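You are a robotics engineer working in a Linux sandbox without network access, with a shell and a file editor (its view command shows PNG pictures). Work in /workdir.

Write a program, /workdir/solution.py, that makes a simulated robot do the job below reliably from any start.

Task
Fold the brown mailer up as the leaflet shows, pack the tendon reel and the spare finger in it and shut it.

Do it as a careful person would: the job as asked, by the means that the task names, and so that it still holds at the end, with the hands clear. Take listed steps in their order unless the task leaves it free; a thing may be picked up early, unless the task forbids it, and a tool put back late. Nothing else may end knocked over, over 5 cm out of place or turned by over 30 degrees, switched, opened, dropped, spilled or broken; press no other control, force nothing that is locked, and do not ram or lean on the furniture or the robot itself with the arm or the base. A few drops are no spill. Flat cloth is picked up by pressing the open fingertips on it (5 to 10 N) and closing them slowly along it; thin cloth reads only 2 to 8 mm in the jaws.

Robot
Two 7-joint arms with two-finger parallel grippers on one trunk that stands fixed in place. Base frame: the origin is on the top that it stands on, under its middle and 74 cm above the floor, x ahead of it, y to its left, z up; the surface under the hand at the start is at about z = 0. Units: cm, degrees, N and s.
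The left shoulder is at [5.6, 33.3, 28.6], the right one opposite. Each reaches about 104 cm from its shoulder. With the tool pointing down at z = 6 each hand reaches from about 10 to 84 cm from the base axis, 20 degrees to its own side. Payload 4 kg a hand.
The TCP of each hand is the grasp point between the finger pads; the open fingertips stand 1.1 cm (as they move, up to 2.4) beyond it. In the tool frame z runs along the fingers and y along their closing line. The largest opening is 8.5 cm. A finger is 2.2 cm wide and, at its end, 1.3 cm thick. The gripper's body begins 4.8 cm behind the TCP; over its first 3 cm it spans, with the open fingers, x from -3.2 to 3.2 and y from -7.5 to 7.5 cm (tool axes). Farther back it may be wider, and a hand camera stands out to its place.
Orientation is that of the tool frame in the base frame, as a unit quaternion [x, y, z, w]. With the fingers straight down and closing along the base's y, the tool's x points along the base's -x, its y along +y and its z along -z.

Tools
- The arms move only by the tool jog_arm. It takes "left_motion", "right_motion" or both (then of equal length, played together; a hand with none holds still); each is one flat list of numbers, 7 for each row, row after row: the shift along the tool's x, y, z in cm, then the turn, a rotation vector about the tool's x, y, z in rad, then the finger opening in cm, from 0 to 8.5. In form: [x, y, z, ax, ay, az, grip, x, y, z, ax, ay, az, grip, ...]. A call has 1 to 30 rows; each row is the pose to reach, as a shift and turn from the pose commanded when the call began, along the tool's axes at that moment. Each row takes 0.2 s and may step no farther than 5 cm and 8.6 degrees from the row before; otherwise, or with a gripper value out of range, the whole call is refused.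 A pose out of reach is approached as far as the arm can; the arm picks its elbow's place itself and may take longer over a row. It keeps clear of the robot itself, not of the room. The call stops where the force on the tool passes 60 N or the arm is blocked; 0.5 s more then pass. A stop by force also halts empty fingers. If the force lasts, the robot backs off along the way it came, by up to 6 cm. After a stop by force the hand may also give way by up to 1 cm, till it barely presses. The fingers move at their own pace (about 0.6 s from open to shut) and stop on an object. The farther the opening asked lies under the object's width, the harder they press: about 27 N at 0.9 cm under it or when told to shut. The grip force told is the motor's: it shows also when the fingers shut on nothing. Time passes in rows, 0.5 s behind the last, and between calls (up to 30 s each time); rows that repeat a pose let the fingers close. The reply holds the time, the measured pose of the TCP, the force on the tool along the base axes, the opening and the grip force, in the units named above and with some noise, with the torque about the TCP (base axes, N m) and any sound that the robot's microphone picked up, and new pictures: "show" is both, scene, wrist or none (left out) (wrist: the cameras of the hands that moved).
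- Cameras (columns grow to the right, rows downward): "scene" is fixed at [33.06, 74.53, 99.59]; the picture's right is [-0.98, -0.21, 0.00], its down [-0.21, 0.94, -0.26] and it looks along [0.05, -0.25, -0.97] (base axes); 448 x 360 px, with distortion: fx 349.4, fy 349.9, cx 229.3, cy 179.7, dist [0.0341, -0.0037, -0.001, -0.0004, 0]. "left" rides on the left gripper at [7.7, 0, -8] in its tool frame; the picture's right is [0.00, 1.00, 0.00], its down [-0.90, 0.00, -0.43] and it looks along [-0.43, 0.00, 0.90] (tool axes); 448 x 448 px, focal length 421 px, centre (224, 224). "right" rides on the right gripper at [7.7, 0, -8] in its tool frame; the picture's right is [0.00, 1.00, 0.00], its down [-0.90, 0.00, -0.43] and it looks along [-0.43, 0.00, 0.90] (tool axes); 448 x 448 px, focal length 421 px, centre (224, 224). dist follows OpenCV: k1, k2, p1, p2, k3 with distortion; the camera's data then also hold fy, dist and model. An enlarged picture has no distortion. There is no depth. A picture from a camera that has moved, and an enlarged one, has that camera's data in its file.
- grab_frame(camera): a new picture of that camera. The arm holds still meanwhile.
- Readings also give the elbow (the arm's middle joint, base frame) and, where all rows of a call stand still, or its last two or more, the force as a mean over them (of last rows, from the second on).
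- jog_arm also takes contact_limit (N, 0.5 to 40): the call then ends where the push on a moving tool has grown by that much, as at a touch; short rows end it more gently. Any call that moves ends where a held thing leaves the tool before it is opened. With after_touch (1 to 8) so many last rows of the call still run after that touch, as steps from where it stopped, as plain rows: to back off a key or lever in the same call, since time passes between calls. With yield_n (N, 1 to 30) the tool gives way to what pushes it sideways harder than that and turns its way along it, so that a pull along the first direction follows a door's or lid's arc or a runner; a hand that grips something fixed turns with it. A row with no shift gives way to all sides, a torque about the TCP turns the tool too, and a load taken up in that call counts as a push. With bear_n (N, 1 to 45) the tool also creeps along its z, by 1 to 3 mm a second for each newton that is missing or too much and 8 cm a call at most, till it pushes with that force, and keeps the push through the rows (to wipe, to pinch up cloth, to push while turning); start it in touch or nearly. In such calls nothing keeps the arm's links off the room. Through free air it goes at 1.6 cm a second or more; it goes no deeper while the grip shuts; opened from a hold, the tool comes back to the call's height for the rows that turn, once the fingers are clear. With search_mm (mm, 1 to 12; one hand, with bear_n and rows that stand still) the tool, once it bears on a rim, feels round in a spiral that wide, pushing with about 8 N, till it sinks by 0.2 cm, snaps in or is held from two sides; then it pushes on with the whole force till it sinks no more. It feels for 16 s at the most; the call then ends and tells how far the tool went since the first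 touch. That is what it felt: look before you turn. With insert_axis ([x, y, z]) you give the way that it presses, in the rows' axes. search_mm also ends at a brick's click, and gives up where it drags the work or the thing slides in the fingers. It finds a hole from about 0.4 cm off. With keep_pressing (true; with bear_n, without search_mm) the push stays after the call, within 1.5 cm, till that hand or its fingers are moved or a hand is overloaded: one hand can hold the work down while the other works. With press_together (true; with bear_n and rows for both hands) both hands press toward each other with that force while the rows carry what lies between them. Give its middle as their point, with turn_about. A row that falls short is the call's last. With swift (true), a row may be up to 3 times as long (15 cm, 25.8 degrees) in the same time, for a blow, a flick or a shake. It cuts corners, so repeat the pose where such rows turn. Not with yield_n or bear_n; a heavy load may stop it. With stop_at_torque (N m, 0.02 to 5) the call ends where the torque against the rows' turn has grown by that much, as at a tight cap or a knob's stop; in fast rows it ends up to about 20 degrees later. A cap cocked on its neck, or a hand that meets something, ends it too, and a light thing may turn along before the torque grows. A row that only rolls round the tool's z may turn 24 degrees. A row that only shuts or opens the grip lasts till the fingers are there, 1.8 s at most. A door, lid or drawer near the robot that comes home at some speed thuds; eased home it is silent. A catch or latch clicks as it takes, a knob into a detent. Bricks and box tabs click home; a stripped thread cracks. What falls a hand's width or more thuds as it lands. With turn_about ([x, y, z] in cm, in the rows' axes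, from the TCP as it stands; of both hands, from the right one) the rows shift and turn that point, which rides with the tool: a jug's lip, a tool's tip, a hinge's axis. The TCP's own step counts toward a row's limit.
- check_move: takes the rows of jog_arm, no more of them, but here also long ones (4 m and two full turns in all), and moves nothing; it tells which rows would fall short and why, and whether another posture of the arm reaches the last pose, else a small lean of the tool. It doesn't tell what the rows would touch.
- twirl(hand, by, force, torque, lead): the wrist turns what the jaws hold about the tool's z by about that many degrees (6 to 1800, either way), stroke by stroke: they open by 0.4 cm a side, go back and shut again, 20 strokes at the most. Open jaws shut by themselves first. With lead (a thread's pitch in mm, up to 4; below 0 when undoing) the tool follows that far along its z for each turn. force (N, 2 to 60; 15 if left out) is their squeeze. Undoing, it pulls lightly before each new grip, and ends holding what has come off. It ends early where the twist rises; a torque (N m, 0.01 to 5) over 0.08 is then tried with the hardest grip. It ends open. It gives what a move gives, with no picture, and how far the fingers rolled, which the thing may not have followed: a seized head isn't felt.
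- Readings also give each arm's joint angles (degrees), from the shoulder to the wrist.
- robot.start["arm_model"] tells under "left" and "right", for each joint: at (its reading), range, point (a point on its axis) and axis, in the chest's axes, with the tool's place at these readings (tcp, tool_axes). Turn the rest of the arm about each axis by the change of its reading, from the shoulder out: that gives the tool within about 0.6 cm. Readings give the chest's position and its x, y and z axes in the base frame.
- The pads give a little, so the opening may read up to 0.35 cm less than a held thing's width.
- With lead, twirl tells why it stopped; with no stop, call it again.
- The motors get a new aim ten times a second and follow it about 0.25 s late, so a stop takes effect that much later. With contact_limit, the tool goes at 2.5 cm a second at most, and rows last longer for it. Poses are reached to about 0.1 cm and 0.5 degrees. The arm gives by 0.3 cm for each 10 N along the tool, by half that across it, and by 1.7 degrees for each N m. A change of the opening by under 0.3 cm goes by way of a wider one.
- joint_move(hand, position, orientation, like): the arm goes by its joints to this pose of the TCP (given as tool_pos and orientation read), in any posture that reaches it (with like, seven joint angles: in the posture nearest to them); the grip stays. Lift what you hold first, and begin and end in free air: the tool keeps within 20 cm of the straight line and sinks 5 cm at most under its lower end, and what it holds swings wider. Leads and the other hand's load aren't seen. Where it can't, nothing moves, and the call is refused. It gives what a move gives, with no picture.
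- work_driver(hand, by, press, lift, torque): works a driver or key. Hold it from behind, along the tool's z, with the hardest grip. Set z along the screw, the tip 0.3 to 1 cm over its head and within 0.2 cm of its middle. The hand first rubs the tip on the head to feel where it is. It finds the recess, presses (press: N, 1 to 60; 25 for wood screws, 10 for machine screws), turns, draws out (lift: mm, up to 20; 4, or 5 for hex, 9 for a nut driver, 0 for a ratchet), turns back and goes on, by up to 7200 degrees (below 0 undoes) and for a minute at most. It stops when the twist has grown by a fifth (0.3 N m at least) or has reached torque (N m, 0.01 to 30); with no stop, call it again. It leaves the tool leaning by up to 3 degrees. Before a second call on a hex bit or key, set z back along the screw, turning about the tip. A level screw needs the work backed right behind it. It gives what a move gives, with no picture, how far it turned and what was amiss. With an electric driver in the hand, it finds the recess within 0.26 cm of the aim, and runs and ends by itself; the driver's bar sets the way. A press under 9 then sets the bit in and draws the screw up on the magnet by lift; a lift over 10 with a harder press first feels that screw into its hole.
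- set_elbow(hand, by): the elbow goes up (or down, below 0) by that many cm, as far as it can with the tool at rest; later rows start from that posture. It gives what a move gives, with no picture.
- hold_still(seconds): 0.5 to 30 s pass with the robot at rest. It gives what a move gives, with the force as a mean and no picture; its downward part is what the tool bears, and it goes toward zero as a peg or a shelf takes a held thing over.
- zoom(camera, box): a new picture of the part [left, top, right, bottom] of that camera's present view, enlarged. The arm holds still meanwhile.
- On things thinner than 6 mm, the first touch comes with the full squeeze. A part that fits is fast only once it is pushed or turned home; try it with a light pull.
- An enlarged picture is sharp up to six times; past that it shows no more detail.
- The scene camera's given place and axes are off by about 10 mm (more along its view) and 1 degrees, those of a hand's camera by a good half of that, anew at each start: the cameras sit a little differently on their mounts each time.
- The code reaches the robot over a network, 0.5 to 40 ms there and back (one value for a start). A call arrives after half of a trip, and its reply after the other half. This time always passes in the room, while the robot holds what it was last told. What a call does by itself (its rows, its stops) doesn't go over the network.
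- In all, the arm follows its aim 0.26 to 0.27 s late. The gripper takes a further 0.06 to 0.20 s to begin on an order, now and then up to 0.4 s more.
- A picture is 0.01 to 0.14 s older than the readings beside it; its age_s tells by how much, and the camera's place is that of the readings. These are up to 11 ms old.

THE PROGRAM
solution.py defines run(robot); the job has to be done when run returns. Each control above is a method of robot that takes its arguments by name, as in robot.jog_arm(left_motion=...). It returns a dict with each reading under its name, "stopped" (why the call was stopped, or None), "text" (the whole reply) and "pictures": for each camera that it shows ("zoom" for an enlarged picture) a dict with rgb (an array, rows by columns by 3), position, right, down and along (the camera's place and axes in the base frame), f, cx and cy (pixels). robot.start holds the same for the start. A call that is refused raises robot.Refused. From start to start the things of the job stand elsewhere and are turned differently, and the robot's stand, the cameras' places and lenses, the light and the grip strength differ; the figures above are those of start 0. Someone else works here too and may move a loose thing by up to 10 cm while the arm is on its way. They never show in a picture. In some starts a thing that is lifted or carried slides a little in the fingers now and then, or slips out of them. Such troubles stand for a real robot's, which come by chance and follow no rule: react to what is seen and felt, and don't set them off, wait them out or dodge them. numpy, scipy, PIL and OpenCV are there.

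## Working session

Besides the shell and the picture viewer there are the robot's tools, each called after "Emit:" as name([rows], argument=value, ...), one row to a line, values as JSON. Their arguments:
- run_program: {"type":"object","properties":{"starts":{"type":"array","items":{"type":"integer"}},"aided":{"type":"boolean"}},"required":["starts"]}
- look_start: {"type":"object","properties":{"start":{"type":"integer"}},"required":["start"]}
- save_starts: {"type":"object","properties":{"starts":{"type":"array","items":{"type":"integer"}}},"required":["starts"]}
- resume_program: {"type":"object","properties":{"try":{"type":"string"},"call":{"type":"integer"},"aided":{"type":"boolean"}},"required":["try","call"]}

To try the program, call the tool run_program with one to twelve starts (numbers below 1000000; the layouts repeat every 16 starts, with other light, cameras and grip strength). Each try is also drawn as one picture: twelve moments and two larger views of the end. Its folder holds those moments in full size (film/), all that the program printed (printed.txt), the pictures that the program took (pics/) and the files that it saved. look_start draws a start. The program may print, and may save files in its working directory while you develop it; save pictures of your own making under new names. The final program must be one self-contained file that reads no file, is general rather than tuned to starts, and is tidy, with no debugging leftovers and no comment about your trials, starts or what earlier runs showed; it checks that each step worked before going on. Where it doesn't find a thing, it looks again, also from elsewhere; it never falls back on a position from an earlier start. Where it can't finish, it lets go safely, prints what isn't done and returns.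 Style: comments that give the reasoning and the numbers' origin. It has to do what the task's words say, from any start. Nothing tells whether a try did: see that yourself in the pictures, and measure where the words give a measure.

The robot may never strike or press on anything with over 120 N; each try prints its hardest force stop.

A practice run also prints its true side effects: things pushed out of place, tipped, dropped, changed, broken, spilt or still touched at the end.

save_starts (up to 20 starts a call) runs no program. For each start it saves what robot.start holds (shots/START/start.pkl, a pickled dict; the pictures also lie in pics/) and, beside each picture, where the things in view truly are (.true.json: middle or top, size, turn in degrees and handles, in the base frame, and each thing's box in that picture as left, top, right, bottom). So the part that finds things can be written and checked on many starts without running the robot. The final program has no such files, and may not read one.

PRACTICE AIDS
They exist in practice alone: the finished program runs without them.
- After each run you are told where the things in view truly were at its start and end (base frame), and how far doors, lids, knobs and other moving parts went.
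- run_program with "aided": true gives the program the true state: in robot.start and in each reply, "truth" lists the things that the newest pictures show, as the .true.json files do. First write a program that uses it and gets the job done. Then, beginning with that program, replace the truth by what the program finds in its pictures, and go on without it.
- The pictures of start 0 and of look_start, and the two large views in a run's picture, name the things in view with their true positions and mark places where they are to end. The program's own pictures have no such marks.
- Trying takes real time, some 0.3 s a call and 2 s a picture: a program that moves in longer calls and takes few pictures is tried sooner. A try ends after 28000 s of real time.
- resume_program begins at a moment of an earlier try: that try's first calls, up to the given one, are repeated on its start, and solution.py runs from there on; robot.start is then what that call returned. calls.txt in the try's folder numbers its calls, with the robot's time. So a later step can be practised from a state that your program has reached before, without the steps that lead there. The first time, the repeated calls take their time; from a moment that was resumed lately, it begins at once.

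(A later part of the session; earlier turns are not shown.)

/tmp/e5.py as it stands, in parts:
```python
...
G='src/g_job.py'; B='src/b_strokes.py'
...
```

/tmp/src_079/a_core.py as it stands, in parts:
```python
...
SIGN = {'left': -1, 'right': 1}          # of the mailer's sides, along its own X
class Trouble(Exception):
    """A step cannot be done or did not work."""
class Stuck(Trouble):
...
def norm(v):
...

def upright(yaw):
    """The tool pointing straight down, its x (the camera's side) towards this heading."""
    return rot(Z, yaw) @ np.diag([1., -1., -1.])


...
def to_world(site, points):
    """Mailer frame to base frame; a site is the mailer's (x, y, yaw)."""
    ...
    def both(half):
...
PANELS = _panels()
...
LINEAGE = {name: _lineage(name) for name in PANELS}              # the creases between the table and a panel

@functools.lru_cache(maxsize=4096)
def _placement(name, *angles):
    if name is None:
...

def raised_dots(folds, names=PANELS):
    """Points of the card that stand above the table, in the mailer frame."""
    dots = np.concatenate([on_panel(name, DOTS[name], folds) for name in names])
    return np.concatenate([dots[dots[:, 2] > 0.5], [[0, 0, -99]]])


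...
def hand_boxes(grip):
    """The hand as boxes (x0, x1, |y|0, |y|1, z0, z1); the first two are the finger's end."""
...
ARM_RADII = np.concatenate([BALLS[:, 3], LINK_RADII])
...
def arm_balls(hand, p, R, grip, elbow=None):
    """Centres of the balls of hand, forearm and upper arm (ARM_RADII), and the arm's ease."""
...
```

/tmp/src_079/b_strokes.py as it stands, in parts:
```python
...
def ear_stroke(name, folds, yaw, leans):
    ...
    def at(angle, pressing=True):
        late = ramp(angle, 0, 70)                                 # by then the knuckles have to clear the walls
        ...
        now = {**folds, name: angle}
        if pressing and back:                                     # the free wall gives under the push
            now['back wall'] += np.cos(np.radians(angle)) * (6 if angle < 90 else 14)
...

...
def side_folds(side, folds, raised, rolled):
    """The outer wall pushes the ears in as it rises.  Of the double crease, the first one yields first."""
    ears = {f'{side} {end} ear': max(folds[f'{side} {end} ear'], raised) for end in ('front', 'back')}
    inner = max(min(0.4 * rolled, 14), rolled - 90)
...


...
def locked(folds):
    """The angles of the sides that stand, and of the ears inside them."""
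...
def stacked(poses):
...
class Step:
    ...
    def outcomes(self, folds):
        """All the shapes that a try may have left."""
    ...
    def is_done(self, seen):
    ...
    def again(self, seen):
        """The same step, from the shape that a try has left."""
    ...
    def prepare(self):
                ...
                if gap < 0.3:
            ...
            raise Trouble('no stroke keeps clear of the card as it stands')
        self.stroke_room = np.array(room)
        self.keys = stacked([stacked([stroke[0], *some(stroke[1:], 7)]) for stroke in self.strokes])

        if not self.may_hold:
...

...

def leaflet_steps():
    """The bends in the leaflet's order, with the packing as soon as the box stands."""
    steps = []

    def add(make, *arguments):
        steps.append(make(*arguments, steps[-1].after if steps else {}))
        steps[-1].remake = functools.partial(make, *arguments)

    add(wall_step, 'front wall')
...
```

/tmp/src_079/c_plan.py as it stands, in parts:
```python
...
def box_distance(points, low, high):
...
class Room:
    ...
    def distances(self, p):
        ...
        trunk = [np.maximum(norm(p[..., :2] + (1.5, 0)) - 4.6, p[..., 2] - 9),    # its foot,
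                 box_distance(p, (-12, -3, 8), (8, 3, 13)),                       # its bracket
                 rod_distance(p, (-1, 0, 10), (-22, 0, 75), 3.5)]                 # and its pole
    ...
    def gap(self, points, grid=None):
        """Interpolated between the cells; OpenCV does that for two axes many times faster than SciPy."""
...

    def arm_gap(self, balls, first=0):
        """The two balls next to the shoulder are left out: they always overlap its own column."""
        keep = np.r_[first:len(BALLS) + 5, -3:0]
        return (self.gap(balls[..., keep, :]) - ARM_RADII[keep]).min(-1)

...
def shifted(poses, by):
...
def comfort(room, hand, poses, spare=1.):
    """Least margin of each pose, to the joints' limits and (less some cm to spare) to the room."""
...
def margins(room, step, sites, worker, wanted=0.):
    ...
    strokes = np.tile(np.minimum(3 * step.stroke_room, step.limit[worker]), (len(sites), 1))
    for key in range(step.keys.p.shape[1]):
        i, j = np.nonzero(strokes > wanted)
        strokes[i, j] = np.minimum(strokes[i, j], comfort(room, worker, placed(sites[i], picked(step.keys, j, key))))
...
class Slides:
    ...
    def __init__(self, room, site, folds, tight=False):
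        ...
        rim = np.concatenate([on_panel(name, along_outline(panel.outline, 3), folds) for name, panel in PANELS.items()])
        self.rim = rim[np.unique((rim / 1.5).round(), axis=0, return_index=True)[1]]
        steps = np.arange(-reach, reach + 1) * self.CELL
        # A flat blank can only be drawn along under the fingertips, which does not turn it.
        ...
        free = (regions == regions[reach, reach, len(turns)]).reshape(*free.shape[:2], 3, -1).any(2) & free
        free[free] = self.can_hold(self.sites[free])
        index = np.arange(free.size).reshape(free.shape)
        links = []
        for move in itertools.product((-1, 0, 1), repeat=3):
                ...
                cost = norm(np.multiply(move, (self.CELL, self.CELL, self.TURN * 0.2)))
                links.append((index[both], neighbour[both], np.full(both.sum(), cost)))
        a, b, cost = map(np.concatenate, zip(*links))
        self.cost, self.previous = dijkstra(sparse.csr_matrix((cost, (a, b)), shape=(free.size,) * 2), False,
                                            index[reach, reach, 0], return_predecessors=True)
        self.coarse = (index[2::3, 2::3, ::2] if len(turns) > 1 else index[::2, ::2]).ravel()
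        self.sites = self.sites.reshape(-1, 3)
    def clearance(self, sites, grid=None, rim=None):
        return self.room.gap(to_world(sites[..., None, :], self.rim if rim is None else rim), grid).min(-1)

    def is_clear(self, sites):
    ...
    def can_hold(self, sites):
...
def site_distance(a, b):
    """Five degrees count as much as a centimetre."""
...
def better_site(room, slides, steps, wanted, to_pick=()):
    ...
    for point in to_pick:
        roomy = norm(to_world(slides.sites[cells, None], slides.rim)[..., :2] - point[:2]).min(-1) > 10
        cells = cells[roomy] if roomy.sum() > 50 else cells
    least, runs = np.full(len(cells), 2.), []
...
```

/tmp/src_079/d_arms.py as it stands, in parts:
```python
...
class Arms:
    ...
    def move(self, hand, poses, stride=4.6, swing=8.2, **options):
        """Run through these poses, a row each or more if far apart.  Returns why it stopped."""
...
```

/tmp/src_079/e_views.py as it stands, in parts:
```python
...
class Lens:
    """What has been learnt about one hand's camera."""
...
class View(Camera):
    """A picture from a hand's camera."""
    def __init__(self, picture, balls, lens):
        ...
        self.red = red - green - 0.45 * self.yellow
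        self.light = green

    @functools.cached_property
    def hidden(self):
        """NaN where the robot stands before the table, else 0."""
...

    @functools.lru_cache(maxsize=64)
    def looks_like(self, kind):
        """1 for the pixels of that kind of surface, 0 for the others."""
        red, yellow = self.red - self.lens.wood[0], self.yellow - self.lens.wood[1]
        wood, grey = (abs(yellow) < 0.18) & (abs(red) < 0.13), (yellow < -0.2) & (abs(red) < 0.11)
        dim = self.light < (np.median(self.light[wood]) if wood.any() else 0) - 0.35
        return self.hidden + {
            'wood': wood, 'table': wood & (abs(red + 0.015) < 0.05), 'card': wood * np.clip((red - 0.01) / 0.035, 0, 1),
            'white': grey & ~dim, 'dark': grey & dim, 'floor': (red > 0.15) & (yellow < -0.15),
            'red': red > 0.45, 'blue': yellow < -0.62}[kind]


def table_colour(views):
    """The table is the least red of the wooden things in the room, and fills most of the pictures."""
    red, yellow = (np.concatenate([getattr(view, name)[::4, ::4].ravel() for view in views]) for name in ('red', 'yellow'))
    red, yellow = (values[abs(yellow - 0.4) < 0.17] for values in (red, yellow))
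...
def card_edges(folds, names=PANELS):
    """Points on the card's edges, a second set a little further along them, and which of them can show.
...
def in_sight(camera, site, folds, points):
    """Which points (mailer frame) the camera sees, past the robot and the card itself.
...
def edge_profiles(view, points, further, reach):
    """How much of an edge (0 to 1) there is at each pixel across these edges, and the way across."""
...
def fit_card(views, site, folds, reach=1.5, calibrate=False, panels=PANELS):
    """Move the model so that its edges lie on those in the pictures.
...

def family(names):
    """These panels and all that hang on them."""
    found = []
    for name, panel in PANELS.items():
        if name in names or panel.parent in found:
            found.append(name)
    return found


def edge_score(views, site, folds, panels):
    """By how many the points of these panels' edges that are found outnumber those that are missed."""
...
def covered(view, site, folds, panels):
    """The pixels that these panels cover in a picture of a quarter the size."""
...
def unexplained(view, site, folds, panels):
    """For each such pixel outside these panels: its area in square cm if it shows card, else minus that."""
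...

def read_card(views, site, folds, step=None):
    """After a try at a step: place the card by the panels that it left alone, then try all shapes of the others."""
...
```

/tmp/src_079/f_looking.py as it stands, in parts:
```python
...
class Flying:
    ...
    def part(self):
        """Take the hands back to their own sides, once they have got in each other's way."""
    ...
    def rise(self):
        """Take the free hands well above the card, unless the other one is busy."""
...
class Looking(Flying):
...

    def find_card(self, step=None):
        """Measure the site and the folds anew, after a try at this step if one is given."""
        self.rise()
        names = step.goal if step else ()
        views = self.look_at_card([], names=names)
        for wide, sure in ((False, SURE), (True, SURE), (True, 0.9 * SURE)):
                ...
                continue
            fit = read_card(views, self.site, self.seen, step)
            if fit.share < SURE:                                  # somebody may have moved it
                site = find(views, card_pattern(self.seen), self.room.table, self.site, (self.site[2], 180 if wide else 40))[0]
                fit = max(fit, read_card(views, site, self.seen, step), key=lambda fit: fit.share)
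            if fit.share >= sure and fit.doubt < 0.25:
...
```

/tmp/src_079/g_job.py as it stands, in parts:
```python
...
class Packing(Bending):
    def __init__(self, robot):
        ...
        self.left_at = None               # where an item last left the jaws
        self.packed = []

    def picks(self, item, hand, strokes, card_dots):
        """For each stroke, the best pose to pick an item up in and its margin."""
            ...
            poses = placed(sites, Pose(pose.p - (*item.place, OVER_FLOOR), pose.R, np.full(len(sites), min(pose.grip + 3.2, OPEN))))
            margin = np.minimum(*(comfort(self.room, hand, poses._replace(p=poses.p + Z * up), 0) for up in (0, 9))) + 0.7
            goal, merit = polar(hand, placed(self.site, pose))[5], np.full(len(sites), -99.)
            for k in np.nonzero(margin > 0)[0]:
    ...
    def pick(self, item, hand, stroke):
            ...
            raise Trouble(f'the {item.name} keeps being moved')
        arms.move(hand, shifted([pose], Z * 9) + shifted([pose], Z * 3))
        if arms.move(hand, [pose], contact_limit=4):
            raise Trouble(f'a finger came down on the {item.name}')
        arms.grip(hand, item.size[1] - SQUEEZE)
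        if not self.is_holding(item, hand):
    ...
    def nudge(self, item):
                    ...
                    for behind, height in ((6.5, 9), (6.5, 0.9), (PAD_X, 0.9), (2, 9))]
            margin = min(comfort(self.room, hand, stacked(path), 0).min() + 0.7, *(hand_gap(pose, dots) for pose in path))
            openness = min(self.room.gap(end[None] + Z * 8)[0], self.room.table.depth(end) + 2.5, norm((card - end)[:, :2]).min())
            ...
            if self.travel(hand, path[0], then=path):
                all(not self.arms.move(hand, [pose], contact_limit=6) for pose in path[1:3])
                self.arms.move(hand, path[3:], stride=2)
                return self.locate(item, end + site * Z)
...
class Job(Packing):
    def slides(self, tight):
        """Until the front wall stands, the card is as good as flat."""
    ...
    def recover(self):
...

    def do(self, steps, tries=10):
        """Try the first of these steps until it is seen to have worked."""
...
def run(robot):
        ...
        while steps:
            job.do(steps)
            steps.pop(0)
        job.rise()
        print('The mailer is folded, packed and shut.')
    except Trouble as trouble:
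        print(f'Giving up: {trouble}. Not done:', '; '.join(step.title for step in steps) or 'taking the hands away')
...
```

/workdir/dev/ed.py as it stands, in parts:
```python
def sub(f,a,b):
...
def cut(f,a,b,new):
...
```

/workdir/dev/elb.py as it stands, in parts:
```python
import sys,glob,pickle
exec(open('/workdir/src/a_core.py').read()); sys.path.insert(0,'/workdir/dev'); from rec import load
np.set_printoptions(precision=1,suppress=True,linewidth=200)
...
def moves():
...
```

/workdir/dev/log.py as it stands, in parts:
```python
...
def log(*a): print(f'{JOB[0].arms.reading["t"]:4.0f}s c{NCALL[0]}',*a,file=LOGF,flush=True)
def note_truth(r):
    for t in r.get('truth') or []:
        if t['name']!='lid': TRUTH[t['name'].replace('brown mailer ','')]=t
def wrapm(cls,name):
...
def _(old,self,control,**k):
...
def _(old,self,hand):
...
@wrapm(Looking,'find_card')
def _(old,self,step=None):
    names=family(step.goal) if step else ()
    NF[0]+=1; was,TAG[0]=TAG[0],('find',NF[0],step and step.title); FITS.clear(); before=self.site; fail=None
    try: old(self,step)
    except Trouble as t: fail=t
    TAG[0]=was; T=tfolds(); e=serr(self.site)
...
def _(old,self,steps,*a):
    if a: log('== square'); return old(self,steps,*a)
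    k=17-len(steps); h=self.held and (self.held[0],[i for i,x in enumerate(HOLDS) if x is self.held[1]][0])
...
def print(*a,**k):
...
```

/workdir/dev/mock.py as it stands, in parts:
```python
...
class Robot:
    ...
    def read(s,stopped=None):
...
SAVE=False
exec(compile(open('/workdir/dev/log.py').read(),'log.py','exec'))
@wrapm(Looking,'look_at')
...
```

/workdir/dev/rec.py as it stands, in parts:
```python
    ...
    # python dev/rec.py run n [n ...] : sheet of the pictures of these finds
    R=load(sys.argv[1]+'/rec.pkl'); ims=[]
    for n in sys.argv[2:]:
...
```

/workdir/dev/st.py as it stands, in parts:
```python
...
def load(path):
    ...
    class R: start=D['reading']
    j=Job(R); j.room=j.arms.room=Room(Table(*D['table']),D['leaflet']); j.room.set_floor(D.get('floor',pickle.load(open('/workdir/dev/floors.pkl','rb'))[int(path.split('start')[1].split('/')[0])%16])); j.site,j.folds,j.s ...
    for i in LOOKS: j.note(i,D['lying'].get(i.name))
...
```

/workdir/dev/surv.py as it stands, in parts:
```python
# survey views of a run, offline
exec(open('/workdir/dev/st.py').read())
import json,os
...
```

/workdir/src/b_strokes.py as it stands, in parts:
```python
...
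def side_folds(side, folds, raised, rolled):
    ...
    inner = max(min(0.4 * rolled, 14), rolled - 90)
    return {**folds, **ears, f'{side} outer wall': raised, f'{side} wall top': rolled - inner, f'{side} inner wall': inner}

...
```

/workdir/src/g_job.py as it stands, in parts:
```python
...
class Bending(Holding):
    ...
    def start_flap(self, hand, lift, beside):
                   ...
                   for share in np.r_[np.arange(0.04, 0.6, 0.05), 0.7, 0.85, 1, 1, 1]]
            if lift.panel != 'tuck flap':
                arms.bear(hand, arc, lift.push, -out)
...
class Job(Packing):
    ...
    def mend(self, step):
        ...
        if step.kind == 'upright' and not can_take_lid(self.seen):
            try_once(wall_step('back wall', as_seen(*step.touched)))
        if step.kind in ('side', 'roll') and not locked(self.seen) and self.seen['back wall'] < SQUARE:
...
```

```bash
cd /workdir; cat > /tmp/ev.py <<'E'
exec(open('/workdir/dev/st.py').read())
sys.path.insert(0,'/workdir/dev'); import rec
cv2.setNumThreads(1)
def mk(r):
    l=Lens(); l.error,l.wood=r['error'],r['wood']
    pic=dict(position=r['p'],right=r['R'][:,0],down=r['R'][:,1],along=r['R'][:,2],f=r['f'],cx=r['centre'][0]+.5,cy=r['centre'][1]+.5,rgb=cv2.imdecode(r['png'],1))
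    return View(pic,r['balls'],l)
def counts(views,site,folds,panels):
    (points, further, shows)=card_edges(folds,panels); v=[]
    for view in views:
        seen = shows & in_sight(view, site, folds, points)
        if seen.any(): v+=list(edge_profiles(view, to_world(site, points[seen]), to_world(site, further[seen]), 3)[0].max(1))
    return len(v),np.mean(v) if v else 0
out=[]
for run in sys.argv[1:]:
    R=rec.load(run+'/rec.pkl'); G={}
    for r in R:
        if r['tag']!='x' and r['tag'][0]=='find': G.setdefault(r['tag'][1],[]).append(r)
    keys=sorted(G)
    for n in keys:
        rs=G[n]; later=[r for r in R if r['call']>rs[-1]['call']]
        if not later: continue
        site,seen=later[0]['site'],later[0]['seen']; T=rs[-1]['truth']
        ts=np.array([*T['brown mailer'][1][:2],T['brown mailer'][2]])
        if site_distance(site,ts)>0.8: continue
        title=rs[0]['tag'][2] or ''
        if 'shut' in title: seen={**seen,**{k:T[k][0] for k in('lid','tuck flap','back wall') if T[k][0] is not None}}
        views=[mk(r) for r in rs[:2]]
        groups=[]
        for side in SIGN:
            if f'{side} outer wall' in locked(seen):
                groups.append((family([f'{side} outer wall']),f'{side} outer wall',[side_folds(side,seen,a,b) for a in range(35,64,7) for b in range(85,135,12)]))
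            elif f'{side} outer wall' not in seen:
                for e in('front','back'):
                    nm=f'{side} {e} ear'
                    if seen.get(nm,0)>70 and nm not in title: groups.append(([nm],nm,[{**seen,nm:a} for a in range(20,70,5)]))
        for names,key,shapes in groups:
            t=time.time(); rest=[p for p in PANELS if p not in names]
            areas=[unexplained(v,site,seen,rest) for v in views]
            def sc(s): return edge_score(views,site,s,names),sum(a[covered(v,site,s,names)].sum() for v,a in zip(views,areas))/3
            s0=sc(seen); S=[sc(s) for s in shapes]; k=np.argmax([sum(s) for s in S]); c=counts(views,site,seen,names)
            out.append((run[-2:],n,key,round(T[key][0]),c[0],round(c[1],2),round(S[k][0]-s0[0],1),round(S[k][1]-s0[1],1),round(shapes[k][key]),round(time.time()-t,2),title[:12]))
pickle.dump(out,open(f'/tmp/ev_{sys.argv[1][-2:]}.pkl','wb'))
E
export OMP_NUM_THREADS=1 OPENBLAS_NUM_THREADS=1; time (python /tmp/ev.py runs/079_start{72,63,64,65,66} & python /tmp/ev.py runs/079_start{70,73,74,62,69,60}; wait)
python - <<'E'
import pickle,numpy as np
o=pickle.load(open('/tmp/ev_72.pkl','rb'))+pickle.load(open('/tmp/ev_70.pkl','rb'))
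for kind in('ear','wall'):
    a=[r for r in o if r[2].endswith(kind)]; pos=[r for r in a if r[3]<68]; neg=[r for r in a if r[3]>=68]
    print(kind,len(pos),len(neg),'time',np.mean([r[9] for r in a]))
    for r in pos: print('  POS',r)
    for r in sorted(neg,key=lambda r:-r[6]-r[7])[:8]: print('  neg',r)
    print('  share percentiles',np.percentile([r[5] for r in neg],[1,5,10,25,50]))
E
```

```text
ear 23 147 time 0.1251764705882353
  POS ('72', 12, 'left front ear', -1, 56, np.float32(0.67), np.float32(-1.4), np.float64(0.0), 20, 0.21, 'fold in the ')
  POS ('72', 15, 'left back ear', 53, 22, np.float32(0.76), np.float32(3.3), np.float64(0.0), 60, 0.08, 'fold in the ')
  POS ('72', 15, 'right front ear', -1, 56, np.float32(0.58), np.float32(-2.4), np.float64(0.0), 20, 0.08, 'fold in the ')
  POS ('72', 16, 'left back ear', 53, 31, np.float32(0.91), np.float32(-0.9), np.float64(0.0), 60, 0.08, 'fold in the ')
  POS ('72', 17, 'left back ear', 53, 22, np.float32(0.9), np.float32(-0.7), np.float64(0.0), 60, 0.07, 'fold in the ')
  POS ('72', 18, 'left back ear', 53, 10, np.float32(0.92), np.float32(1.0), np.float64(0.0), 50, 0.06, 'raise the ri')
  POS ('72', 19, 'left back ear', 53, 21, np.float32(0.77), np.float32(5.3), np.float64(0.0), 65, 0.06, 'roll in and ')
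  POS ('63', 10, 'left front ear', -1, 56, np.float32(0.58), np.float32(-5.6), np.float64(0.1), 20, 0.19, 'fold in the ')
  POS ('63', 15, 'right front ear', -1, 55, np.float32(0.66), np.float32(-15.7), np.float64(0.4), 20, 0.08, 'fold in the ')
  POS ('64', 18, 'right front ear', -1, 56, np.float32(0.58), np.float32(-13.2), np.float64(0.9), 20, 0.07, 'fold in the ')
  POS ('65', 12, 'left front ear', -1, 56, np.float32(0.57), np.float32(-3.3), np.float64(0.1), 20, 0.15, 'fold in the ')
  POS ('65', 15, 'right front ear', -2, 56, np.float32(0.54), np.float32(1.8), np.float64(0.8), 20, 0.06, 'fold in the ')
  POS ('66', 10, 'left front ear', -1, 56, np.float32(0.62), np.float32(4.9), np.float64(2.5), 20, 0.23, 'fold in the ')
  POS ('66', 13, 'right front ear', -1, 56, np.float32(0.56), np.float32(0.2), np.float64(1.6), 20, 0.12, 'fold in the ')
  POS ('70', 17, 'left front ear', -1, 56, np.float32(0.63), np.float32(-2.3), np.float64(0.6), 20, 0.2, 'fold in the ')
  POS ('70', 20, 'right front ear', 1, 52, np.float32(0.62), np.float32(-6.2), np.float64(0.0), 20, 0.09, 'fold in the ')
  POS ('73', 14, 'left front ear', -1, 56, np.float32(0.62), np.float32(-9.7), np.float64(4.7), 20, 0.17, 'fold in the ')
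  POS ('73', 19, 'right front ear', -1, 56, np.float32(0.59), np.float32(-7.7), np.float64(1.3), 20, 0.07, 'fold in the ')
  POS ('74', 12, 'left front ear', -1, 56, np.float32(0.62), np.float32(1.5), np.float64(0.1), 20, 0.22, 'fold in the ')
  POS ('74', 15, 'right front ear', -1, 56, np.float32(0.64), np.float32(-16.8), np.float64(0.0), 55, 0.1, 'fold in the ')
  POS ('62', 13, 'left front ear', -1, 56, np.float32(0.65), np.float32(-8.4), np.float64(5.1), 20, 0.2, 'fold in the ')
  POS ('62', 18, 'right front ear', -1, 56, np.float32(0.5), np.float32(3.2), np.float64(2.8), 20, 0.09, 'fold in the ')
  POS ('60', 12, 'left front ear', -62, 56, np.float32(0.64), np.float32(-19.9), np.float64(0.0), 65, 0.17, 'fold in the ')
  neg ('64', 22, 'left back ear', 87, 24, np.float32(0.84), np.float32(1.8), np.float64(0.0), 60, 0.07, 'set the back')
  neg ('64', 20, 'left back ear', 87, 25, np.float32(0.84), np.float32(1.4), np.float64(0.0), 65, 0.06, 'set the back')
  neg ('73', 20, 'left front ear', 85, 8, np.float32(0.53), np.float32(1.0), np.float64(0.0), 50, 0.16, 'fold in the ')
  neg ('66', 14, 'left back ear', 88, 38, np.float32(0.83), np.float32(0.9), np.float64(0.0), 55, 0.09, 'fold in the ')
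  neg ('64', 19, 'left back ear', 87, 32, np.float32(0.81), np.float32(0.7), np.float64(0.1), 65, 0.06, 'fold in the ')
  neg ('70', 23, 'left front ear', 86, 5, np.float32(0.44), np.float32(0.6), np.float64(0.0), 20, 0.18, 'raise the ri')
  neg ('64', 21, 'left front ear', 84, 7, np.float32(0.85), np.float32(0.4), np.float64(-0.1), 55, 0.12, 'raise the ri')
  neg ('65', 16, 'left back ear', 87, 37, np.float32(0.79), np.float32(0.1), np.float64(0.0), 65, 0.09, 'fold in the ')
  share percentiles [0.2024     0.76999998 0.79000002 0.86500001 0.91000003]
wall 26 148 time 0.25557471264367815
  POS ('72', 18, 'right outer wall', 39, 108, np.float32(0.92), np.float32(-17.3), np.float64(38.5), 42, 0.22, 'raise the ri')
  POS ('72', 21, 'left outer wall', 35, 123, np.float32(0.74), np.float32(-15.1), np.float64(26.3), 35, 0.31, 'raise the le')
  POS ('72', 24, 'left outer wall', 47, 125, np.float32(0.5), np.float32(85.3), np.float64(22.4), 49, 0.32, '')
  POS ('72', 24, 'right outer wall', 51, 128, np.float32(0.77), np.float32(14.3), np.float64(22.2), 42, 0.22, '')
  POS ('72', 25, 'right outer wall', 50, 133, np.float32(0.65), np.float32(50.0), np.float64(15.4), 49, 0.33, 'press the le')
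  POS ('72', 27, 'left outer wall', 49, 121, np.float32(0.54), np.float32(82.4), np.float64(18.2), 49, 0.32, 'roll in and ')
  POS ('72', 27, 'right outer wall', 48, 40, np.float32(0.96), np.float32(10.5), np.float64(3.3), 42, 0.21, 'roll in and ')
  POS ('72', 28, 'right outer wall', 48, 59, np.float32(0.97), np.float32(-4.6), np.float64(3.2), 42, 0.2, 'roll in and ')
  POS ('72', 32, 'right outer wall', 46, 129, np.float32(0.49), np.float32(96.2), np.float64(33.1), 49, 0.21, '')
  POS ('72', 34, 'right outer wall', 46, 125, np.float32(0.67), np.float32(59.4), np.float64(26.9), 49, 0.22, 'bend the lef')
  POS ('72', 36, 'right outer wall', 51, 127, np.float32(0.61), np.float32(68.2), np.float64(27.1), 49, 0.2, 'bend the rig')
  POS ('72', 38, 'right outer wall', 50, 122, np.float32(0.68), np.float32(49.6), np.float64(25.4), 49, 0.17, 'bend the tuc')
  POS ('72', 40, 'right outer wall', 48, 121, np.float32(0.88), np.float32(0.0), np.float64(22.1), 42, 0.19, '')
  POS ('63', 22, 'left outer wall', 41, 129, np.float32(0.87), np.float32(-17.8), np.float64(27.6), 35, 0.31, 'raise the le')
  POS ('64', 22, 'right outer wall', 13, 109, np.float32(0.91), np.float32(-23.8), np.float64(31.9), 35, 0.19, 'set the back')
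  POS ('64', 24, 'right outer wall', 35, 113, np.float32(0.87), np.float32(-25.1), np.float64(36.7), 35, 0.13, 'raise the ri')
  POS ('64', 27, 'left outer wall', 41, 108, np.float32(0.9), np.float32(-7.8), np.float64(30.0), 42, 0.23, 'raise the le')
  POS ('65', 27, 'left outer wall', 42, 107, np.float32(0.84), np.float32(2.8), np.float64(41.7), 35, 0.26, 'raise the le')
  POS ('66', 24, 'right outer wall', 40, 121, np.float32(0.91), np.float32(-38.7), np.float64(29.3), 42, 0.22, 'set the back')
  POS ('66', 29, 'left outer wall', 40, 128, np.float32(0.87), np.float32(-36.9), np.float64(40.1), 35, 0.37, 'raise the le')
  POS ('70', 23, 'right outer wall', 42, 127, np.float32(0.88), np.float32(-19.2), np.float64(37.0), 35, 0.22, 'raise the ri')
  POS ('70', 26, 'left outer wall', 41, 130, np.float32(0.87), np.float32(-4.2), np.float64(28.0), 35, 0.34, 'raise the le')
  POS ('73', 23, 'right outer wall', 42, 121, np.float32(0.84), np.float32(-1.7), np.float64(32.8), 35, 0.23, 'raise the ri')
  POS ('73', 26, 'left outer wall', 40, 130, np.float32(0.84), np.float32(-27.7), np.float64(29.2), 35, 0.33, 'raise the le')
  POS ('74', 17, 'right outer wall', 40, 130, np.float32(0.84), np.float32(-26.4), np.float64(40.4), 35, 0.25, 'raise the ri')
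  POS ('74', 20, 'left outer wall', 40, 100, np.float32(0.8), np.float32(1.8), np.float64(37.7), 35, 0.38, 'raise the le')
  neg ('63', 23, 'right outer wall', 90, 23, np.float32(0.97), np.float32(-1.8), np.float64(0.1), 63, 0.19, 'roll in and ')
  neg ('64', 28, 'right outer wall', 90, 38, np.float32(0.99), np.float32(-4.9), np.float64(-1.8), 63, 0.14, 'roll in and ')
  neg ('74', 20, 'right outer wall', 90, 40, np.float32(0.97), np.float32(-9.1), np.float64(-2.0), 63, 0.22, 'raise the le')
  neg ('64', 27, 'right outer wall', 90, 34, np.float32(0.99), np.float32(-13.0), np.float64(-0.7), 63, 0.13, 'raise the le')
  neg ('74', 21, 'right outer wall', 90, 53, np.float32(0.99), np.float32(-12.6), np.float64(-2.2), 63, 0.21, 'roll in and ')
  neg ('62', 30, 'right outer wall', 90, 39, np.float32(0.98), np.float32(-15.5), np.float64(-0.7), 63, 0.23, 'roll in and ')
  neg ('63', 22, 'right outer wall', 90, 53, np.float32(0.98), np.float32(-14.8), np.float64(-1.4), 63, 0.21, 'raise the le')
  neg ('72', 22, 'right outer wall', 85, 62, np.float32(0.81), np.float32(-15.3), np.float64(-1.4), 35, 0.2, 'roll in and ')
  share percentiles [0.81939999 0.91000003 0.91000003 0.93000001 0.95999998]
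real	0m39.429s
user	1m9.815s
sys	0m5.446s
```

```bash
cd /workdir; cat > /tmp/a62.py <<'E'
exec(open('/workdir/dev/st.py').read())
sys.path.insert(0,'/workdir/dev'); import rec
j,steps=load('runs/079_start62/state12.pkl')
M=rec.load('runs/079_start62/moves.pkl')
for n,c,k,aim,b4,af,st in M:
    if n in(414,416,429,443,476,534):
        for P in (b4,af):
            p=np.array(P['right_tool_pos']); R=Rotation.from_quat(P['right_orientation']).as_matrix()
            print(n,p,'x',R[:,0],'z',R[:,2],'elbow',P['right_elbow'],(st or '')[:30])
        if n==416 or n==443:
            for b in hand_boxes(5.0):
                C=np.array(list(itertools.product(b[:2],(-b[3],b[3]),b[4:])))@R.T+p
                print('    ',b,C.min(0),C.max(0))
            B=arm_balls('right',p,R,5.0)[0]; print(np.round(j.room.gap(B)-ARM_RADII,1))
E
python /tmp/a62.py; ls runs/079_start62/pics | tail -5; grep -n "" dev/tables.py | cut -c1-260 | head -30
```

```text
414 [ 22.6 -54.8  13.3] x [0.2 0.9 0.3] z [ 0.1  0.3 -1. ] elbow [18.66, -43.31, 67.15] 
414 [ 20.  -56.4  12.4] x [0.2 0.9 0.3] z [ 0.   0.3 -1. ] elbow [16.71, -45.51, 67.27] 
416 [ 20.  -56.4  12.4] x [0.2 0.9 0.3] z [ 0.   0.3 -1. ] elbow [16.71, -45.51, 67.27] stopped in row 3 (right hand):
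416 [ 19.9 -56.3   9.3] x [0.2 0.9 0.3] z [ 0.   0.3 -1. ] elbow [16.26, -48.27, 66.48] stopped in row 3 (right hand):
     [-1.1  1.1  2.5  3.2 -1.6  2.1] [ 16.4 -58.4   7. ] [ 23.3 -54.2  11.2]
     [-0.8  0.8  3.1  3.9 -1.5  1.5] [ 15.8 -58.2   7.6] [ 23.9 -54.5  11. ]
     [-2.   2.   2.6  4.2 -2.7 -1.2] [ 15.3 -59.7  10. ] [ 24.3 -54.   12.5]
     [-0.8  0.8  3.9  5.6 -3.6 -2. ] [ 14.1 -59.1  11.1] [ 25.4 -55.   13.1]
     [-2.   2.   1.8  3.8 -6.5 -2.5] [ 15.5 -60.6  11.2] [ 23.9 -54.4  16.1]
     [-1.3  1.3  6.   7.4 -6.5 -2.9] [ 12.  -60.6  11.8] [ 27.3 -54.4  16. ]
     [-2.   2.  -1.   2.8 -6.5 -4.8] [ 16.5 -60.4  13.4] [ 22.8 -55.2  16.1]
     [-2.   2.  -1.   7.  -9.7 -6.3] [ 12.2 -62.   14.9] [ 26.8 -54.8  19.2]
     [ -5.3   0.   -1.    1.6 -12.5  -8.3] [ 16.8 -64.8  16. ] [ 21.1 -58.1  21.4]
     [ -4.    4.   -1.    4.  -31.   -9.5] [ 13.8 -68.7  17.4] [ 24.1 -54.2  40.3]
     [  4.   10.6  -1.    1.6 -13.   -8. ] [ 18.5 -56.1  18.1] [ 23.  -48.   24.6]
     [  3.    8.4  -1.    4.9 -17.5 -13.8] [ 14.8 -58.9  23.4] [ 25.6 -50.9  28.4]
[ 5.3  4.2  4.1  2.3  5.6  5.6  6.4  4.4  2.5  0.7 11.4 10.1 10.8  6.2  8.1  5.4 32.  27.2 21.3 15.6 10.4 -2.8  4.1 11.1 18.  24.9]
429 [ 19.7 -56.3  12.4] x [0.2 0.9 0.3] z [ 0.   0.3 -1. ] elbow [12.85, -46.89, 67.85] stopped in row 3 (right hand):
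429 [ 19.9 -56.4   9.3] x [0.2 0.9 0.3] z [ 0.   0.3 -1. ] elbow [14.09, -49.16, 66.46] stopped in row 3 (right hand):
443 [ 19.8 -57.3   8.6] x [0.2 1.  0.2] z [ 0.   0.1 -1. ] elbow [12.88, -48.65, 67.08] stopped in row 1 (right hand):
443 [ 19.8 -57.4   8.4] x [0.2 1.  0.1] z [ 0.   0.1 -1. ] elbow [13.0, -47.98, 67.28] stopped in row 1 (right hand):
     [-1.1  1.1  2.5  3.2 -1.6  2.1] [ 16.4 -59.3   6.2] [ 23.2 -55.4  10.2]
     [-0.8  0.8  3.1  3.9 -1.5  1.5] [ 15.8 -59.2   6.8] [ 23.8 -55.6  10.1]
     [-2.   2.   2.6  4.2 -2.7 -1.2] [ 15.2 -60.5   9.4] [ 24.3 -54.8  11.4]
     [-0.8  0.8  3.9  5.6 -3.6 -2. ] [ 14.  -59.8  10.3] [ 25.4 -55.7  12.2]
     [-2.   2.   1.8  3.8 -6.5 -2.5] [ 15.5 -60.8  10.7] [ 23.8 -55.   15.1]
     [-1.3  1.3  6.   7.4 -6.5 -2.9] [ 12.  -61.   11.1] [ 27.3 -54.9  15.1]
     [-2.   2.  -1.   2.8 -6.5 -4.8] [ 16.4 -60.6  12.9] [ 22.8 -55.5  15.1]
     [-2.   2.  -1.   7.  -9.7 -6.3] [ 12.2 -61.9  14.4] [ 26.8 -54.8  18.3]
     [ -5.3   0.   -1.    1.6 -12.5  -8.3] [ 16.7 -64.3  16. ] [ 21.1 -58.   20.8]
     [ -4.    4.   -1.    4.  -31.   -9.5] [ 14.  -65.7  17.3] [ 24.2 -53.8  39.7]
     [  4.   10.6  -1.    1.6 -13.   -8. ] [ 18.6 -55.4  16.8] [ 23.3 -47.7  22.6]
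     [  3.    8.4  -1.    4.9 -17.5 -13.8] [ 15.  -57.5  22.4] [ 25.9 -49.8  26.8]
[ 4.4  3.4  3.5  2.1  4.6  4.9  6.1  4.6  2.4  0.7 11.4 10.1 10.9  6.3 10.4  8.5 32.1 28.4 23.3 17.9 13.  -2.8  4.1 11.1 18.  25. ]
476 [ 19.8 -56.3  12.4] x [0.2 0.9 0.3] z [ 0.1  0.3 -1. ] elbow [17.49, -45.86, 67.07] stopped in row 3 (right hand):
476 [ 20.1 -57.2   8.5] x [0.2 1.  0.1] z [ 0.   0.1 -1. ] elbow [15.93, -47.17, 67.12] stopped in row 3 (right hand):
534 [ 19.9 -57.2   8.6] x [0.2 1.  0.1] z [ 0.   0.1 -1. ] elbow [13.41, -48.29, 67.07] stopped in row 1 (right hand):
534 [ 19.9 -57.3   8.3] x [0.2 1.  0.1] z [ 0.   0.1 -1. ] elbow [13.59, -47.63, 67.55] stopped in row 1 (right hand):
663_left.png
665_left.json
665_left.png
667_right.json
667_right.png
1:# (yaw, low, high) per layout, rough
2:U1={0:86,1:88,2:88,3:88,4:90,5:76,6:86,7:88,8:86,9:86,10:86,11:76,12:60,15:86}
3:def table_of(s):
4:    s%=16
5:    if s==13: return Table(-90,np.array([-48,-7.]),np.array([72,63.]))
6:    if s==14: return Table(90,np.array([-61,-31.]),np.array([59,39.]))
7:    return Table(-135,np.array([-U1[s],-29.]),np.array([120-U1[s],41.]))
8:LEAF={4:(58,17,-135),14:(-25,-22,90)}
9:
10:LAY={0: {'brown mailer': (23.5, 43.9, -108), 'tendon reel': (57.8, 48.8, 62), 'spare finger': (43.0, 64.9, -116), 'leaflet': (61.1, 22.2, -132)}, 1: {'brown mailer': (24.4, 38.9, -125), 'tendon reel': (54.5, 49.3, 73), 'spare finger': (43.5, 65.4, -147), 'l
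11:U1={0:86,1:86,2:86,3:86,4:95,5:76,6:86,7:86,8:81,9:86,10:86,11:76,12:66,15:96}
12:def table_of(s):
13:    s%=16
14:    if s==13: return Table(-90,np.array([-47,-6.5]),np.array([73,63.5]))
15:    if s==14: return Table(90,np.array([-62,-31.]),np.array([58,39.]))
16:    return Table(-135,np.array([-U1[s]+.5,-26.]),np.array([120.5-U1[s],44.]))
17:LEAF={4:(68.4,30.8,-134),14:(-22.7,-26.1,95)}
```

```bash
cd /workdir; cat dev/ed.py; cat > /tmp/e1.py <<'E'
exec(open('/workdir/dev/ed.py').read())
# ---- memory
sub('src/e_views.py','''        self.light = green

''','''        self.light = green
        self.masks = {}

''')
cut('src/e_views.py','''    @functools.lru_cache(maxsize=64)
    def looks_like''','''def table_colour''','''    def looks_like(self, kind):
        """1 for the pixels of that kind of surface, 0 for the others."""
        if kind not in self.masks:
            red, yellow = self.red - self.lens.wood[0], self.yellow - self.lens.wood[1]
            wood, grey = (abs(yellow) < 0.18) & (abs(red) < 0.13), (yellow < -0.2) & (abs(red) < 0.11)
            dim = self.light < (np.median(self.light[wood]) if wood.any() else 0) - 0.35
            self.masks[kind] = {
                'wood': wood, 'table': wood & (abs(red + 0.015) < 0.05), 'card': wood * np.clip((red - 0.01) / 0.035, 0, 1),
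                'white': grey & ~dim, 'dark': grey & dim, 'floor': (red > 0.15) & (yellow < -0.15),
                'red': red > 0.45, 'blue': yellow < -0.62}[kind]
        return self.hidden + self.masks[kind]


''')
sub('src/a_core.py','''def upright(yaw):''','''def in_batches(function, rows, size=2000):
    """A function of very many rows, without taking much memory."""
    return np.concatenate([function(rows[k:k + size]) for k in range(0, max(len(rows), 1), size)])


def upright(yaw):''')
sub('src/c_plan.py','''        return self.room.gap(to_world(sites[..., None, :], self.rim if rim is None else rim), grid).min(-1)
''','''        rim = self.rim if rim is None else rim
        return in_batches(lambda part: self.room.gap(to_world(part[:, None], rim), grid).min(-1), np.reshape(sites, (-1, 3)))
''')
sub('src/c_plan.py','''        free[free] = self.can_hold(self.sites[free])
        index = np.arange(free.size).reshape(free.shape)
''','''        free[free] = in_batches(self.can_hold, self.sites[free], 8000)
        index = np.arange(free.size, dtype='i4').reshape(free.shape)
''')
sub('src/c_plan.py','''np.full(both.sum(), cost)))
        a, b, cost = map(np.concatenate, zip(*links))
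        self.cost, self.previous = dijkstra(sparse.csr_matrix((cost, (a, b)), shape=(free.size,) * 2), False,
                                            index[reach, reach, 0], return_predecessors=True)
''','''np.full(both.sum(), cost, 'f4')))
        a, b, cost = map(np.concatenate, zip(*links))
        self.cost, self.previous = dijkstra(sparse.csr_matrix((cost, (a, b)), shape=(free.size,) * 2), False,
                                            index[reach, reach, 0], return_predecessors=True)
''')
sub('src/c_plan.py','''        roomy = norm(to_world(slides.sites[cells, None], slides.rim)[..., :2] - point[:2]).min(-1) > 10
''','''        roomy = in_batches(lambda part: norm((to_world(part[:, None], slides.rim) - point)[..., :2]).min(-1), slides.sites[cells]) > 10
''')
# ---- the trunk in the card's way
cut('src/e_views.py','def family(names):','def edge_score','')
sub('src/a_core.py','''@functools.lru_cache(maxsize=4096)
def _placement''','''def family(names):
    """These panels and all that hang on them."""
    return [name for name in PANELS if set(LINEAGE[name]) & set(names)]


@functools.lru_cache(maxsize=4096)
def _placement''')
sub('src/a_core.py','''def raised_dots(folds''','''def thinned(points, spacing):
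    return points[np.unique((points / spacing).round(), axis=0, return_index=True)[1]]


def raised_dots(folds''')
sub('src/c_plan.py','''        self.rim = rim[np.unique((rim / 1.5).round(), axis=0, return_index=True)[1]]
''','''        self.rim = thinned(rim, 1.5)
''')
sub('src/c_plan.py','''box_distance(p, (-12, -3, 8), (8, 3, 13)),                       # its bracket''','''box_distance(p, (-12, -3, 2.5), (8, 3, 13)),                     # its bracket, over a flat flap at most''')
sub('src/b_strokes.py','''        self.stroke_room = np.array(room)
''','''        self.stroke_room = np.array(room)
        self.swing = thinned(np.concatenate([raised_dots(states[k], family(self.touched)) for k in keys]), 2)
''')
sub('src/c_plan.py','''    for key in range(step.keys.p.shape[1]):
''','''    # The flap itself needs room to swing, also beside the trunk and the arms' columns.
    strokes = np.minimum(strokes, room.gap(to_world(sites[:, None], step.swing), room.own).min(1, keepdims=True) - 0.2)
    for key in range(step.keys.p.shape[1]):
''')
# ---- picks
sub('src/c_plan.py','''    def arm_gap(self, balls, first=0):''','''    def arm_gap(self, balls, first=0, grid=None):''')
sub('src/c_plan.py','''self.gap(balls[..., keep, :]) -''','''self.gap(balls[..., keep, :], grid) -''')
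sub('src/g_job.py','''        self.packed = []

''','''        self.bumps = []                   # grasps in which the hand met something on its way down
        self.packed = []

    def squeeze_room(self, hand, poses):
        """The hand's balls are 0.7 cm too fat round the fingers, while its plug stands 1 cm out of them at a counter's height."""
        balls = arm_balls(hand, *poses)[0]
        return np.minimum(comfort(self.room, hand, poses, -0.7), self.room.arm_gap(balls, grid=self.room.furniture) - 1)

''')
sub('src/g_job.py','''            margin = np.minimum(*(comfort(self.room, hand, poses._replace(p=poses.p + Z * up), 0) for up in (0, 9))) + 0.7
''','''            margin = np.min([self.squeeze_room(hand, poses._replace(p=poses.p + Z * up)) for up in (0, 4, 9)], 0)
            for bump in self.bumps:
                margin[(norm(poses.p - bump.p) < 1.5) & (abs(poses.R - bump.R).max((1, 2)) < 0.15)] = -1
''')
sub('src/g_job.py','''        arms.move(hand, shifted([pose], Z * 9) + shifted([pose], Z * 3))
        if arms.move(hand, [pose], contact_limit=4):
            raise Trouble(f'a finger came down on the {item.name}')
''','''        arms.move(hand, shifted([pose], Z * 9))
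        if arms.move(hand, [pose], contact_limit=4):
            self.bumps.append(pose)
            raise Trouble(f'the hand met something on its way down to the {item.name}')
''')
sub('src/g_job.py','''            margin = min(comfort(self.room, hand, stacked(path), 0).min() + 0.7, ''','''            margin = min(self.squeeze_room(hand, stacked(path)).min(), ''')
sub('src/g_job.py','''                all(not self.arms.move(hand, [pose], contact_limit=6) for pose in path[1:3])
''','''                if not self.arms.move(hand, [path[1]], contact_limit=6):
                    self.arms.move(hand, [path[2]], contact_limit=6)
''')
# ---- reading the card again
cut('src/e_views.py','def read_card(',None,'') if 0 else None
s=open('src/e_views.py').read(); s=s[:s.index('def read_card(')]+'''def likeliest(views, site, folds, names, shapes, inertia):
    """The one of some shapes of these panels that the pictures bear out best; each degree of change costs `inertia`.

    Edges alone would take the creases of a flat flap for a standing one; its silhouette tells them apart.
    """
    moved = family(names)
    areas = [unexplained(view, site, folds, set(PANELS) - set(moved)) for view in views]

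    def score(shape):
        silhouette = sum(area[covered(view, site, shape, moved)].sum() for view, area in zip(views, areas))
        change = sum(abs(shape.get(name, 0) - folds.get(name, 0)) for name in names)
        return edge_score(views, site, shape, moved) + silhouette / 3 - inertia * change

    return max(shapes, key=score)


def read_card(views, site, folds, steps=()):
    """After a try at some steps: place the card by the panels that they left alone, then try all shapes of the others."""
    moved = family([name for step in steps for name in step.goal])
    rest, shapes = [name for name in PANELS if name not in moved], [folds]
    if 'back wall' in moved[:1] or 0 < folds.get('back wall', 0) < 35:
        # With that wall only just begun the card is tail-heavy, and may have rocked back onto it.
        shapes = [{**folds, 'base': angle} for angle in ((0, 7, 14, 21) if steps else (0, folds['back wall']))]
    fit = None
    for shape in shapes:
        if fit is None or fit.share < 0.93:
            other = fit_card(views, site, shape, panels=rest)
            fit = other if fit is None or other.share > fit.share + 0.04 else fit
    shape = fit.folds
    for step in steps:
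        shape = likeliest(views, fit.site, shape, step.goal, step.outcomes(shape), 0.02)
    for side in SIGN:                                             # a tab can come out again while other folds are made
        wall = f'{side} outer wall'
        if wall in locked(shape) and wall not in moved:
            sprung = [side_folds(side, shape, *state) for state in itertools.product(range(35, 64, 7), range(85, 135, 12))]
            shape = likeliest(views, fit.site, shape, [wall], [shape, *sprung], 0.2)
    return fit_card(views, fit.site, shape, 0.5) if steps or shape is not fit.folds else fit
'''
open('src/e_views.py','w').write(s)
sub('src/f_looking.py','''    def find_card(self, step=None):
        """Measure the site and the folds anew, after a try at this step if one is given."""
        self.rise()
        names = step.goal if step else ()
''','''    def find_card(self, *steps):
        """Measure the site and the folds anew, above all those that these steps were to make."""
        self.rise()
        names = [name for step in steps for name in step.goal]
''')
sub('src/f_looking.py','''read_card(views, self.site, self.seen, step)''','''read_card(views, self.site, self.seen, steps)''')
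sub('src/f_looking.py','''read_card(views, site, self.seen, step)''','''read_card(views, site, self.seen, steps)''')
sub('dev/log.py','''def _(old,self,step=None):
    names=family(step.goal) if step else ()''','''def _(old,self,*steps):
    names=family([n for s in steps for n in s.goal]); step=steps[0] if steps else None''')
sub('dev/log.py','try: old(self,step)\n    except Trouble as t: fail','try: old(self,*steps)\n    except Trouble as t: fail')
sub('src/b_strokes.py','''        if pressing and back:                                     # the free wall gives under the push''','''        if pressing and back and not locked(folds):               # the free wall gives under the push''')
E
python /tmp/e1.py; grep -n "self.folds" src/*.py dev/log.py | cut -c1-170
```

```text
def sub(f,a,b):
    f='/workdir/'+f; s=open(f).read(); assert s.count(a)==1,(f,s.count(a),a); open(f,'w').write(s.replace(a,b))
def cut(f,a,b,new):
    f='/workdir/'+f; s=open(f).read(); assert s.count(a)==1,(f,s.count(a),a); i=s.index(a); j=s.index(b,i) if b else len(s); open(f,'w').write(s[:i]+new+s[j:])
src/g_job.py:8:        self.folds = {}                   # the angles that the steps so far were meant to leave
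src/g_job.py:408:        return Slides(self.room, self.site, self.folds and {**self.seen, 'base': 0, 'front wall': 88}, tight)
src/g_job.py:596:                self.folds = step.after
dev/log.py:113:    pickle.dump(dict(k=k,call=NCALL[0],site=self.site,folds=self.folds,seen=self.seen,held=h,anchor=self.anchor and (tuple(self.anchor[0]),self.anchor[1]),
```

```bash
cd /workdir; cat > /tmp/e2.py <<'E'
exec(open('/workdir/dev/ed.py').read())
sub('src/b_strokes.py','''def leaflet_steps():
    """The bends in the leaflet's order, with the packing as soon as the box stands."""
    steps = []

    def add(make, *arguments):
        steps.append(make(*arguments, steps[-1].after if steps else {}))
        steps[-1].remake = functools.partial(make, *arguments)
''','''def repeatable(folds, make, *arguments):
    """A step that can be planned anew from whatever shape a try leaves."""
    step = make(*arguments, folds)
    step.remake = functools.partial(make, *arguments)
    return step


def leaflet_steps():
    """The bends in the leaflet's order, with the packing as soon as the box stands."""
    steps = []

    def add(*recipe):
        steps.append(repeatable(steps[-1].after if steps else {}, *recipe))
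''')
sub('src/g_job.py','''    def do(self, steps, tries=10):''','''    def open_ears(self, folds):
        """Look again at the ears of the sides that are still to be rolled.  Returns the steps that have to be repeated."""
        undone = []
        for side in SIGN:
            if f'{side} outer wall' not in locked(self.seen):
                ears = [repeatable(folds, ear_step, side, end) for end in ('back', 'front')]
                for ear in ears:
                    ear.stroked = True
                self.find_card(*ears)
                undone += [ear.again(self.seen) for ear in ears if not ear.is_done(self.seen)]
        return undone

    def sprung_sides(self):
        return [side for side in SIGN if f'{side} outer wall' not in locked(self.seen)]

    def restore(self, step):
        """A fold can come undone while another one is made.  Make it again before this step builds on it."""
        for _ in range(3):
            try:
                if step.kind == 'side':
                    undone = self.open_ears(step.before)
                elif step.kind in ('pack', 'wing', 'tuck', 'shut'):
                    undone = [repeatable(step.before, side_step, side, 'roll').again(self.seen) for side in self.sprung_sides()]
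                else:
                    undone = []
                if not undone:
                    return
                self.do([undone[0], step], 4)
            except Trouble:
                self.recover()

    def do(self, steps, tries=10):''')
sub('src/g_job.py','''        for side in SIGN:
            if f'{side} outer wall' not in locked(self.seen):
                ears = [repeatable(folds, ear_step, side, end) for end in ('back', 'front')]
                for ear in ears:
                    ear.stroked = True
                self.find_card(*ears)
                undone += [ear.again(self.seen) for ear in ears if not ear.is_done(self.seen)]
        return undone

    def sprung_sides(self):
        return [side for side in SIGN if f'{side} outer wall' not in locked(self.seen)]
''','''        for side in self.loose_sides():
            ears = [repeatable(folds, ear_step, side, end) for end in ('back', 'front')]
            for ear in ears:
                ear.stroked = True
            self.find_card(*ears)
            undone += [ear.again(self.seen) for ear in ears if not ear.is_done(self.seen)]
        return undone

    def loose_sides(self):
        return [side for side in SIGN if f'{side} outer wall' not in locked(self.seen)]
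''')
sub('src/g_job.py','for side in self.sprung_sides()]','for side in self.loose_sides()]')
sub('src/g_job.py','''            job.do(steps)
            steps.pop(0)
        job.rise()
        print('The mailer is folded, packed and shut.')
''','''            job.restore(steps[0])
            job.do(steps)
            steps.pop(0)
        job.rise()
        print('Not done: a side of the box has sprung open.' if job.loose_sides() else 'The mailer is folded, packed and shut.')
''')
sub('dev/log.py',"if a: log('== square');","if a: log('== helper:',steps[0].title);")
E
python /tmp/e2.py; cat > /tmp/t1.py <<'E'
exec(open('/workdir/dev/st.py').read())
S=leaflet_steps()
for k in (7,9):
  for side in SIGN:
    if k==9 and side=='right': continue
    for end in('back','front'):
        s=repeatable(S[k].before,ear_step,side,end).again({**S[k].before,f'{side} {end} ear':53})
        try: s.prepare(); print(k,side,end,len(s.strokes),s.stroke_room.max(),len(s.holds),s.apart.max())
        except Trouble as t: print(k,side,end,t)
for k in(11,12,13,14,15,16):
  for side in SIGN:
    s=repeatable(S[k].before,side_step,side,'roll').again(side_folds(side,S[k].before,47,105))
    try: s.prepare(); print(k,side,s.kind,len(s.strokes),s.stroke_room.max(),len(s.holds),s.apart.max())
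    except Trouble as t: print(k,side,t)
for k in(3,5): s=S[k].prepare(); print(k,len(s.strokes),s.stroke_room.max())
E
python /tmp/t1.py
```

```text
7 left back 68 0.697115421295166 32 7.7035015303473955
7 left front 43 0.7779862880706787 18 9.54583238123824
7 right back 68 0.6558781862258911 32 7.703501530471412
7 right front 43 0.7779862880706787 18 9.545832381238242
9 left back 68 0.652423620223999 28 6.405865670228973
9 left front 43 0.7779862880706787 14 8.054620593731027
11 left roll 26 0.39999998211860655 12 3.28555189335286
11 right roll 26 0.39999998211860655 12 3.2855518933528582
12 left roll 26 0.39999998211860655 12 3.28555189335286
12 right roll 26 0.39999998211860655 12 3.2855518933528582
13 left roll 26 0.39999998211860655 12 3.28555189335286
13 right roll 26 0.39999998211860655 12 3.2855518933528582
14 left roll 16 0.39999998211860655 12 3.1668128982003685
14 right roll 26 0.39999998211860655 12 3.2855518933528582
15 left roll 16 0.39999998211860655 12 3.1668128982003685
15 right roll 16 0.39999998211860655 12 3.1668128982003685
16 left roll 16 0.39999998211860655 12 3.1668128982003685
16 right roll 16 0.39999998211860655 12 3.1668128982003685
3 72 0.8380992412567139
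5 72 0.8380992412567139
```

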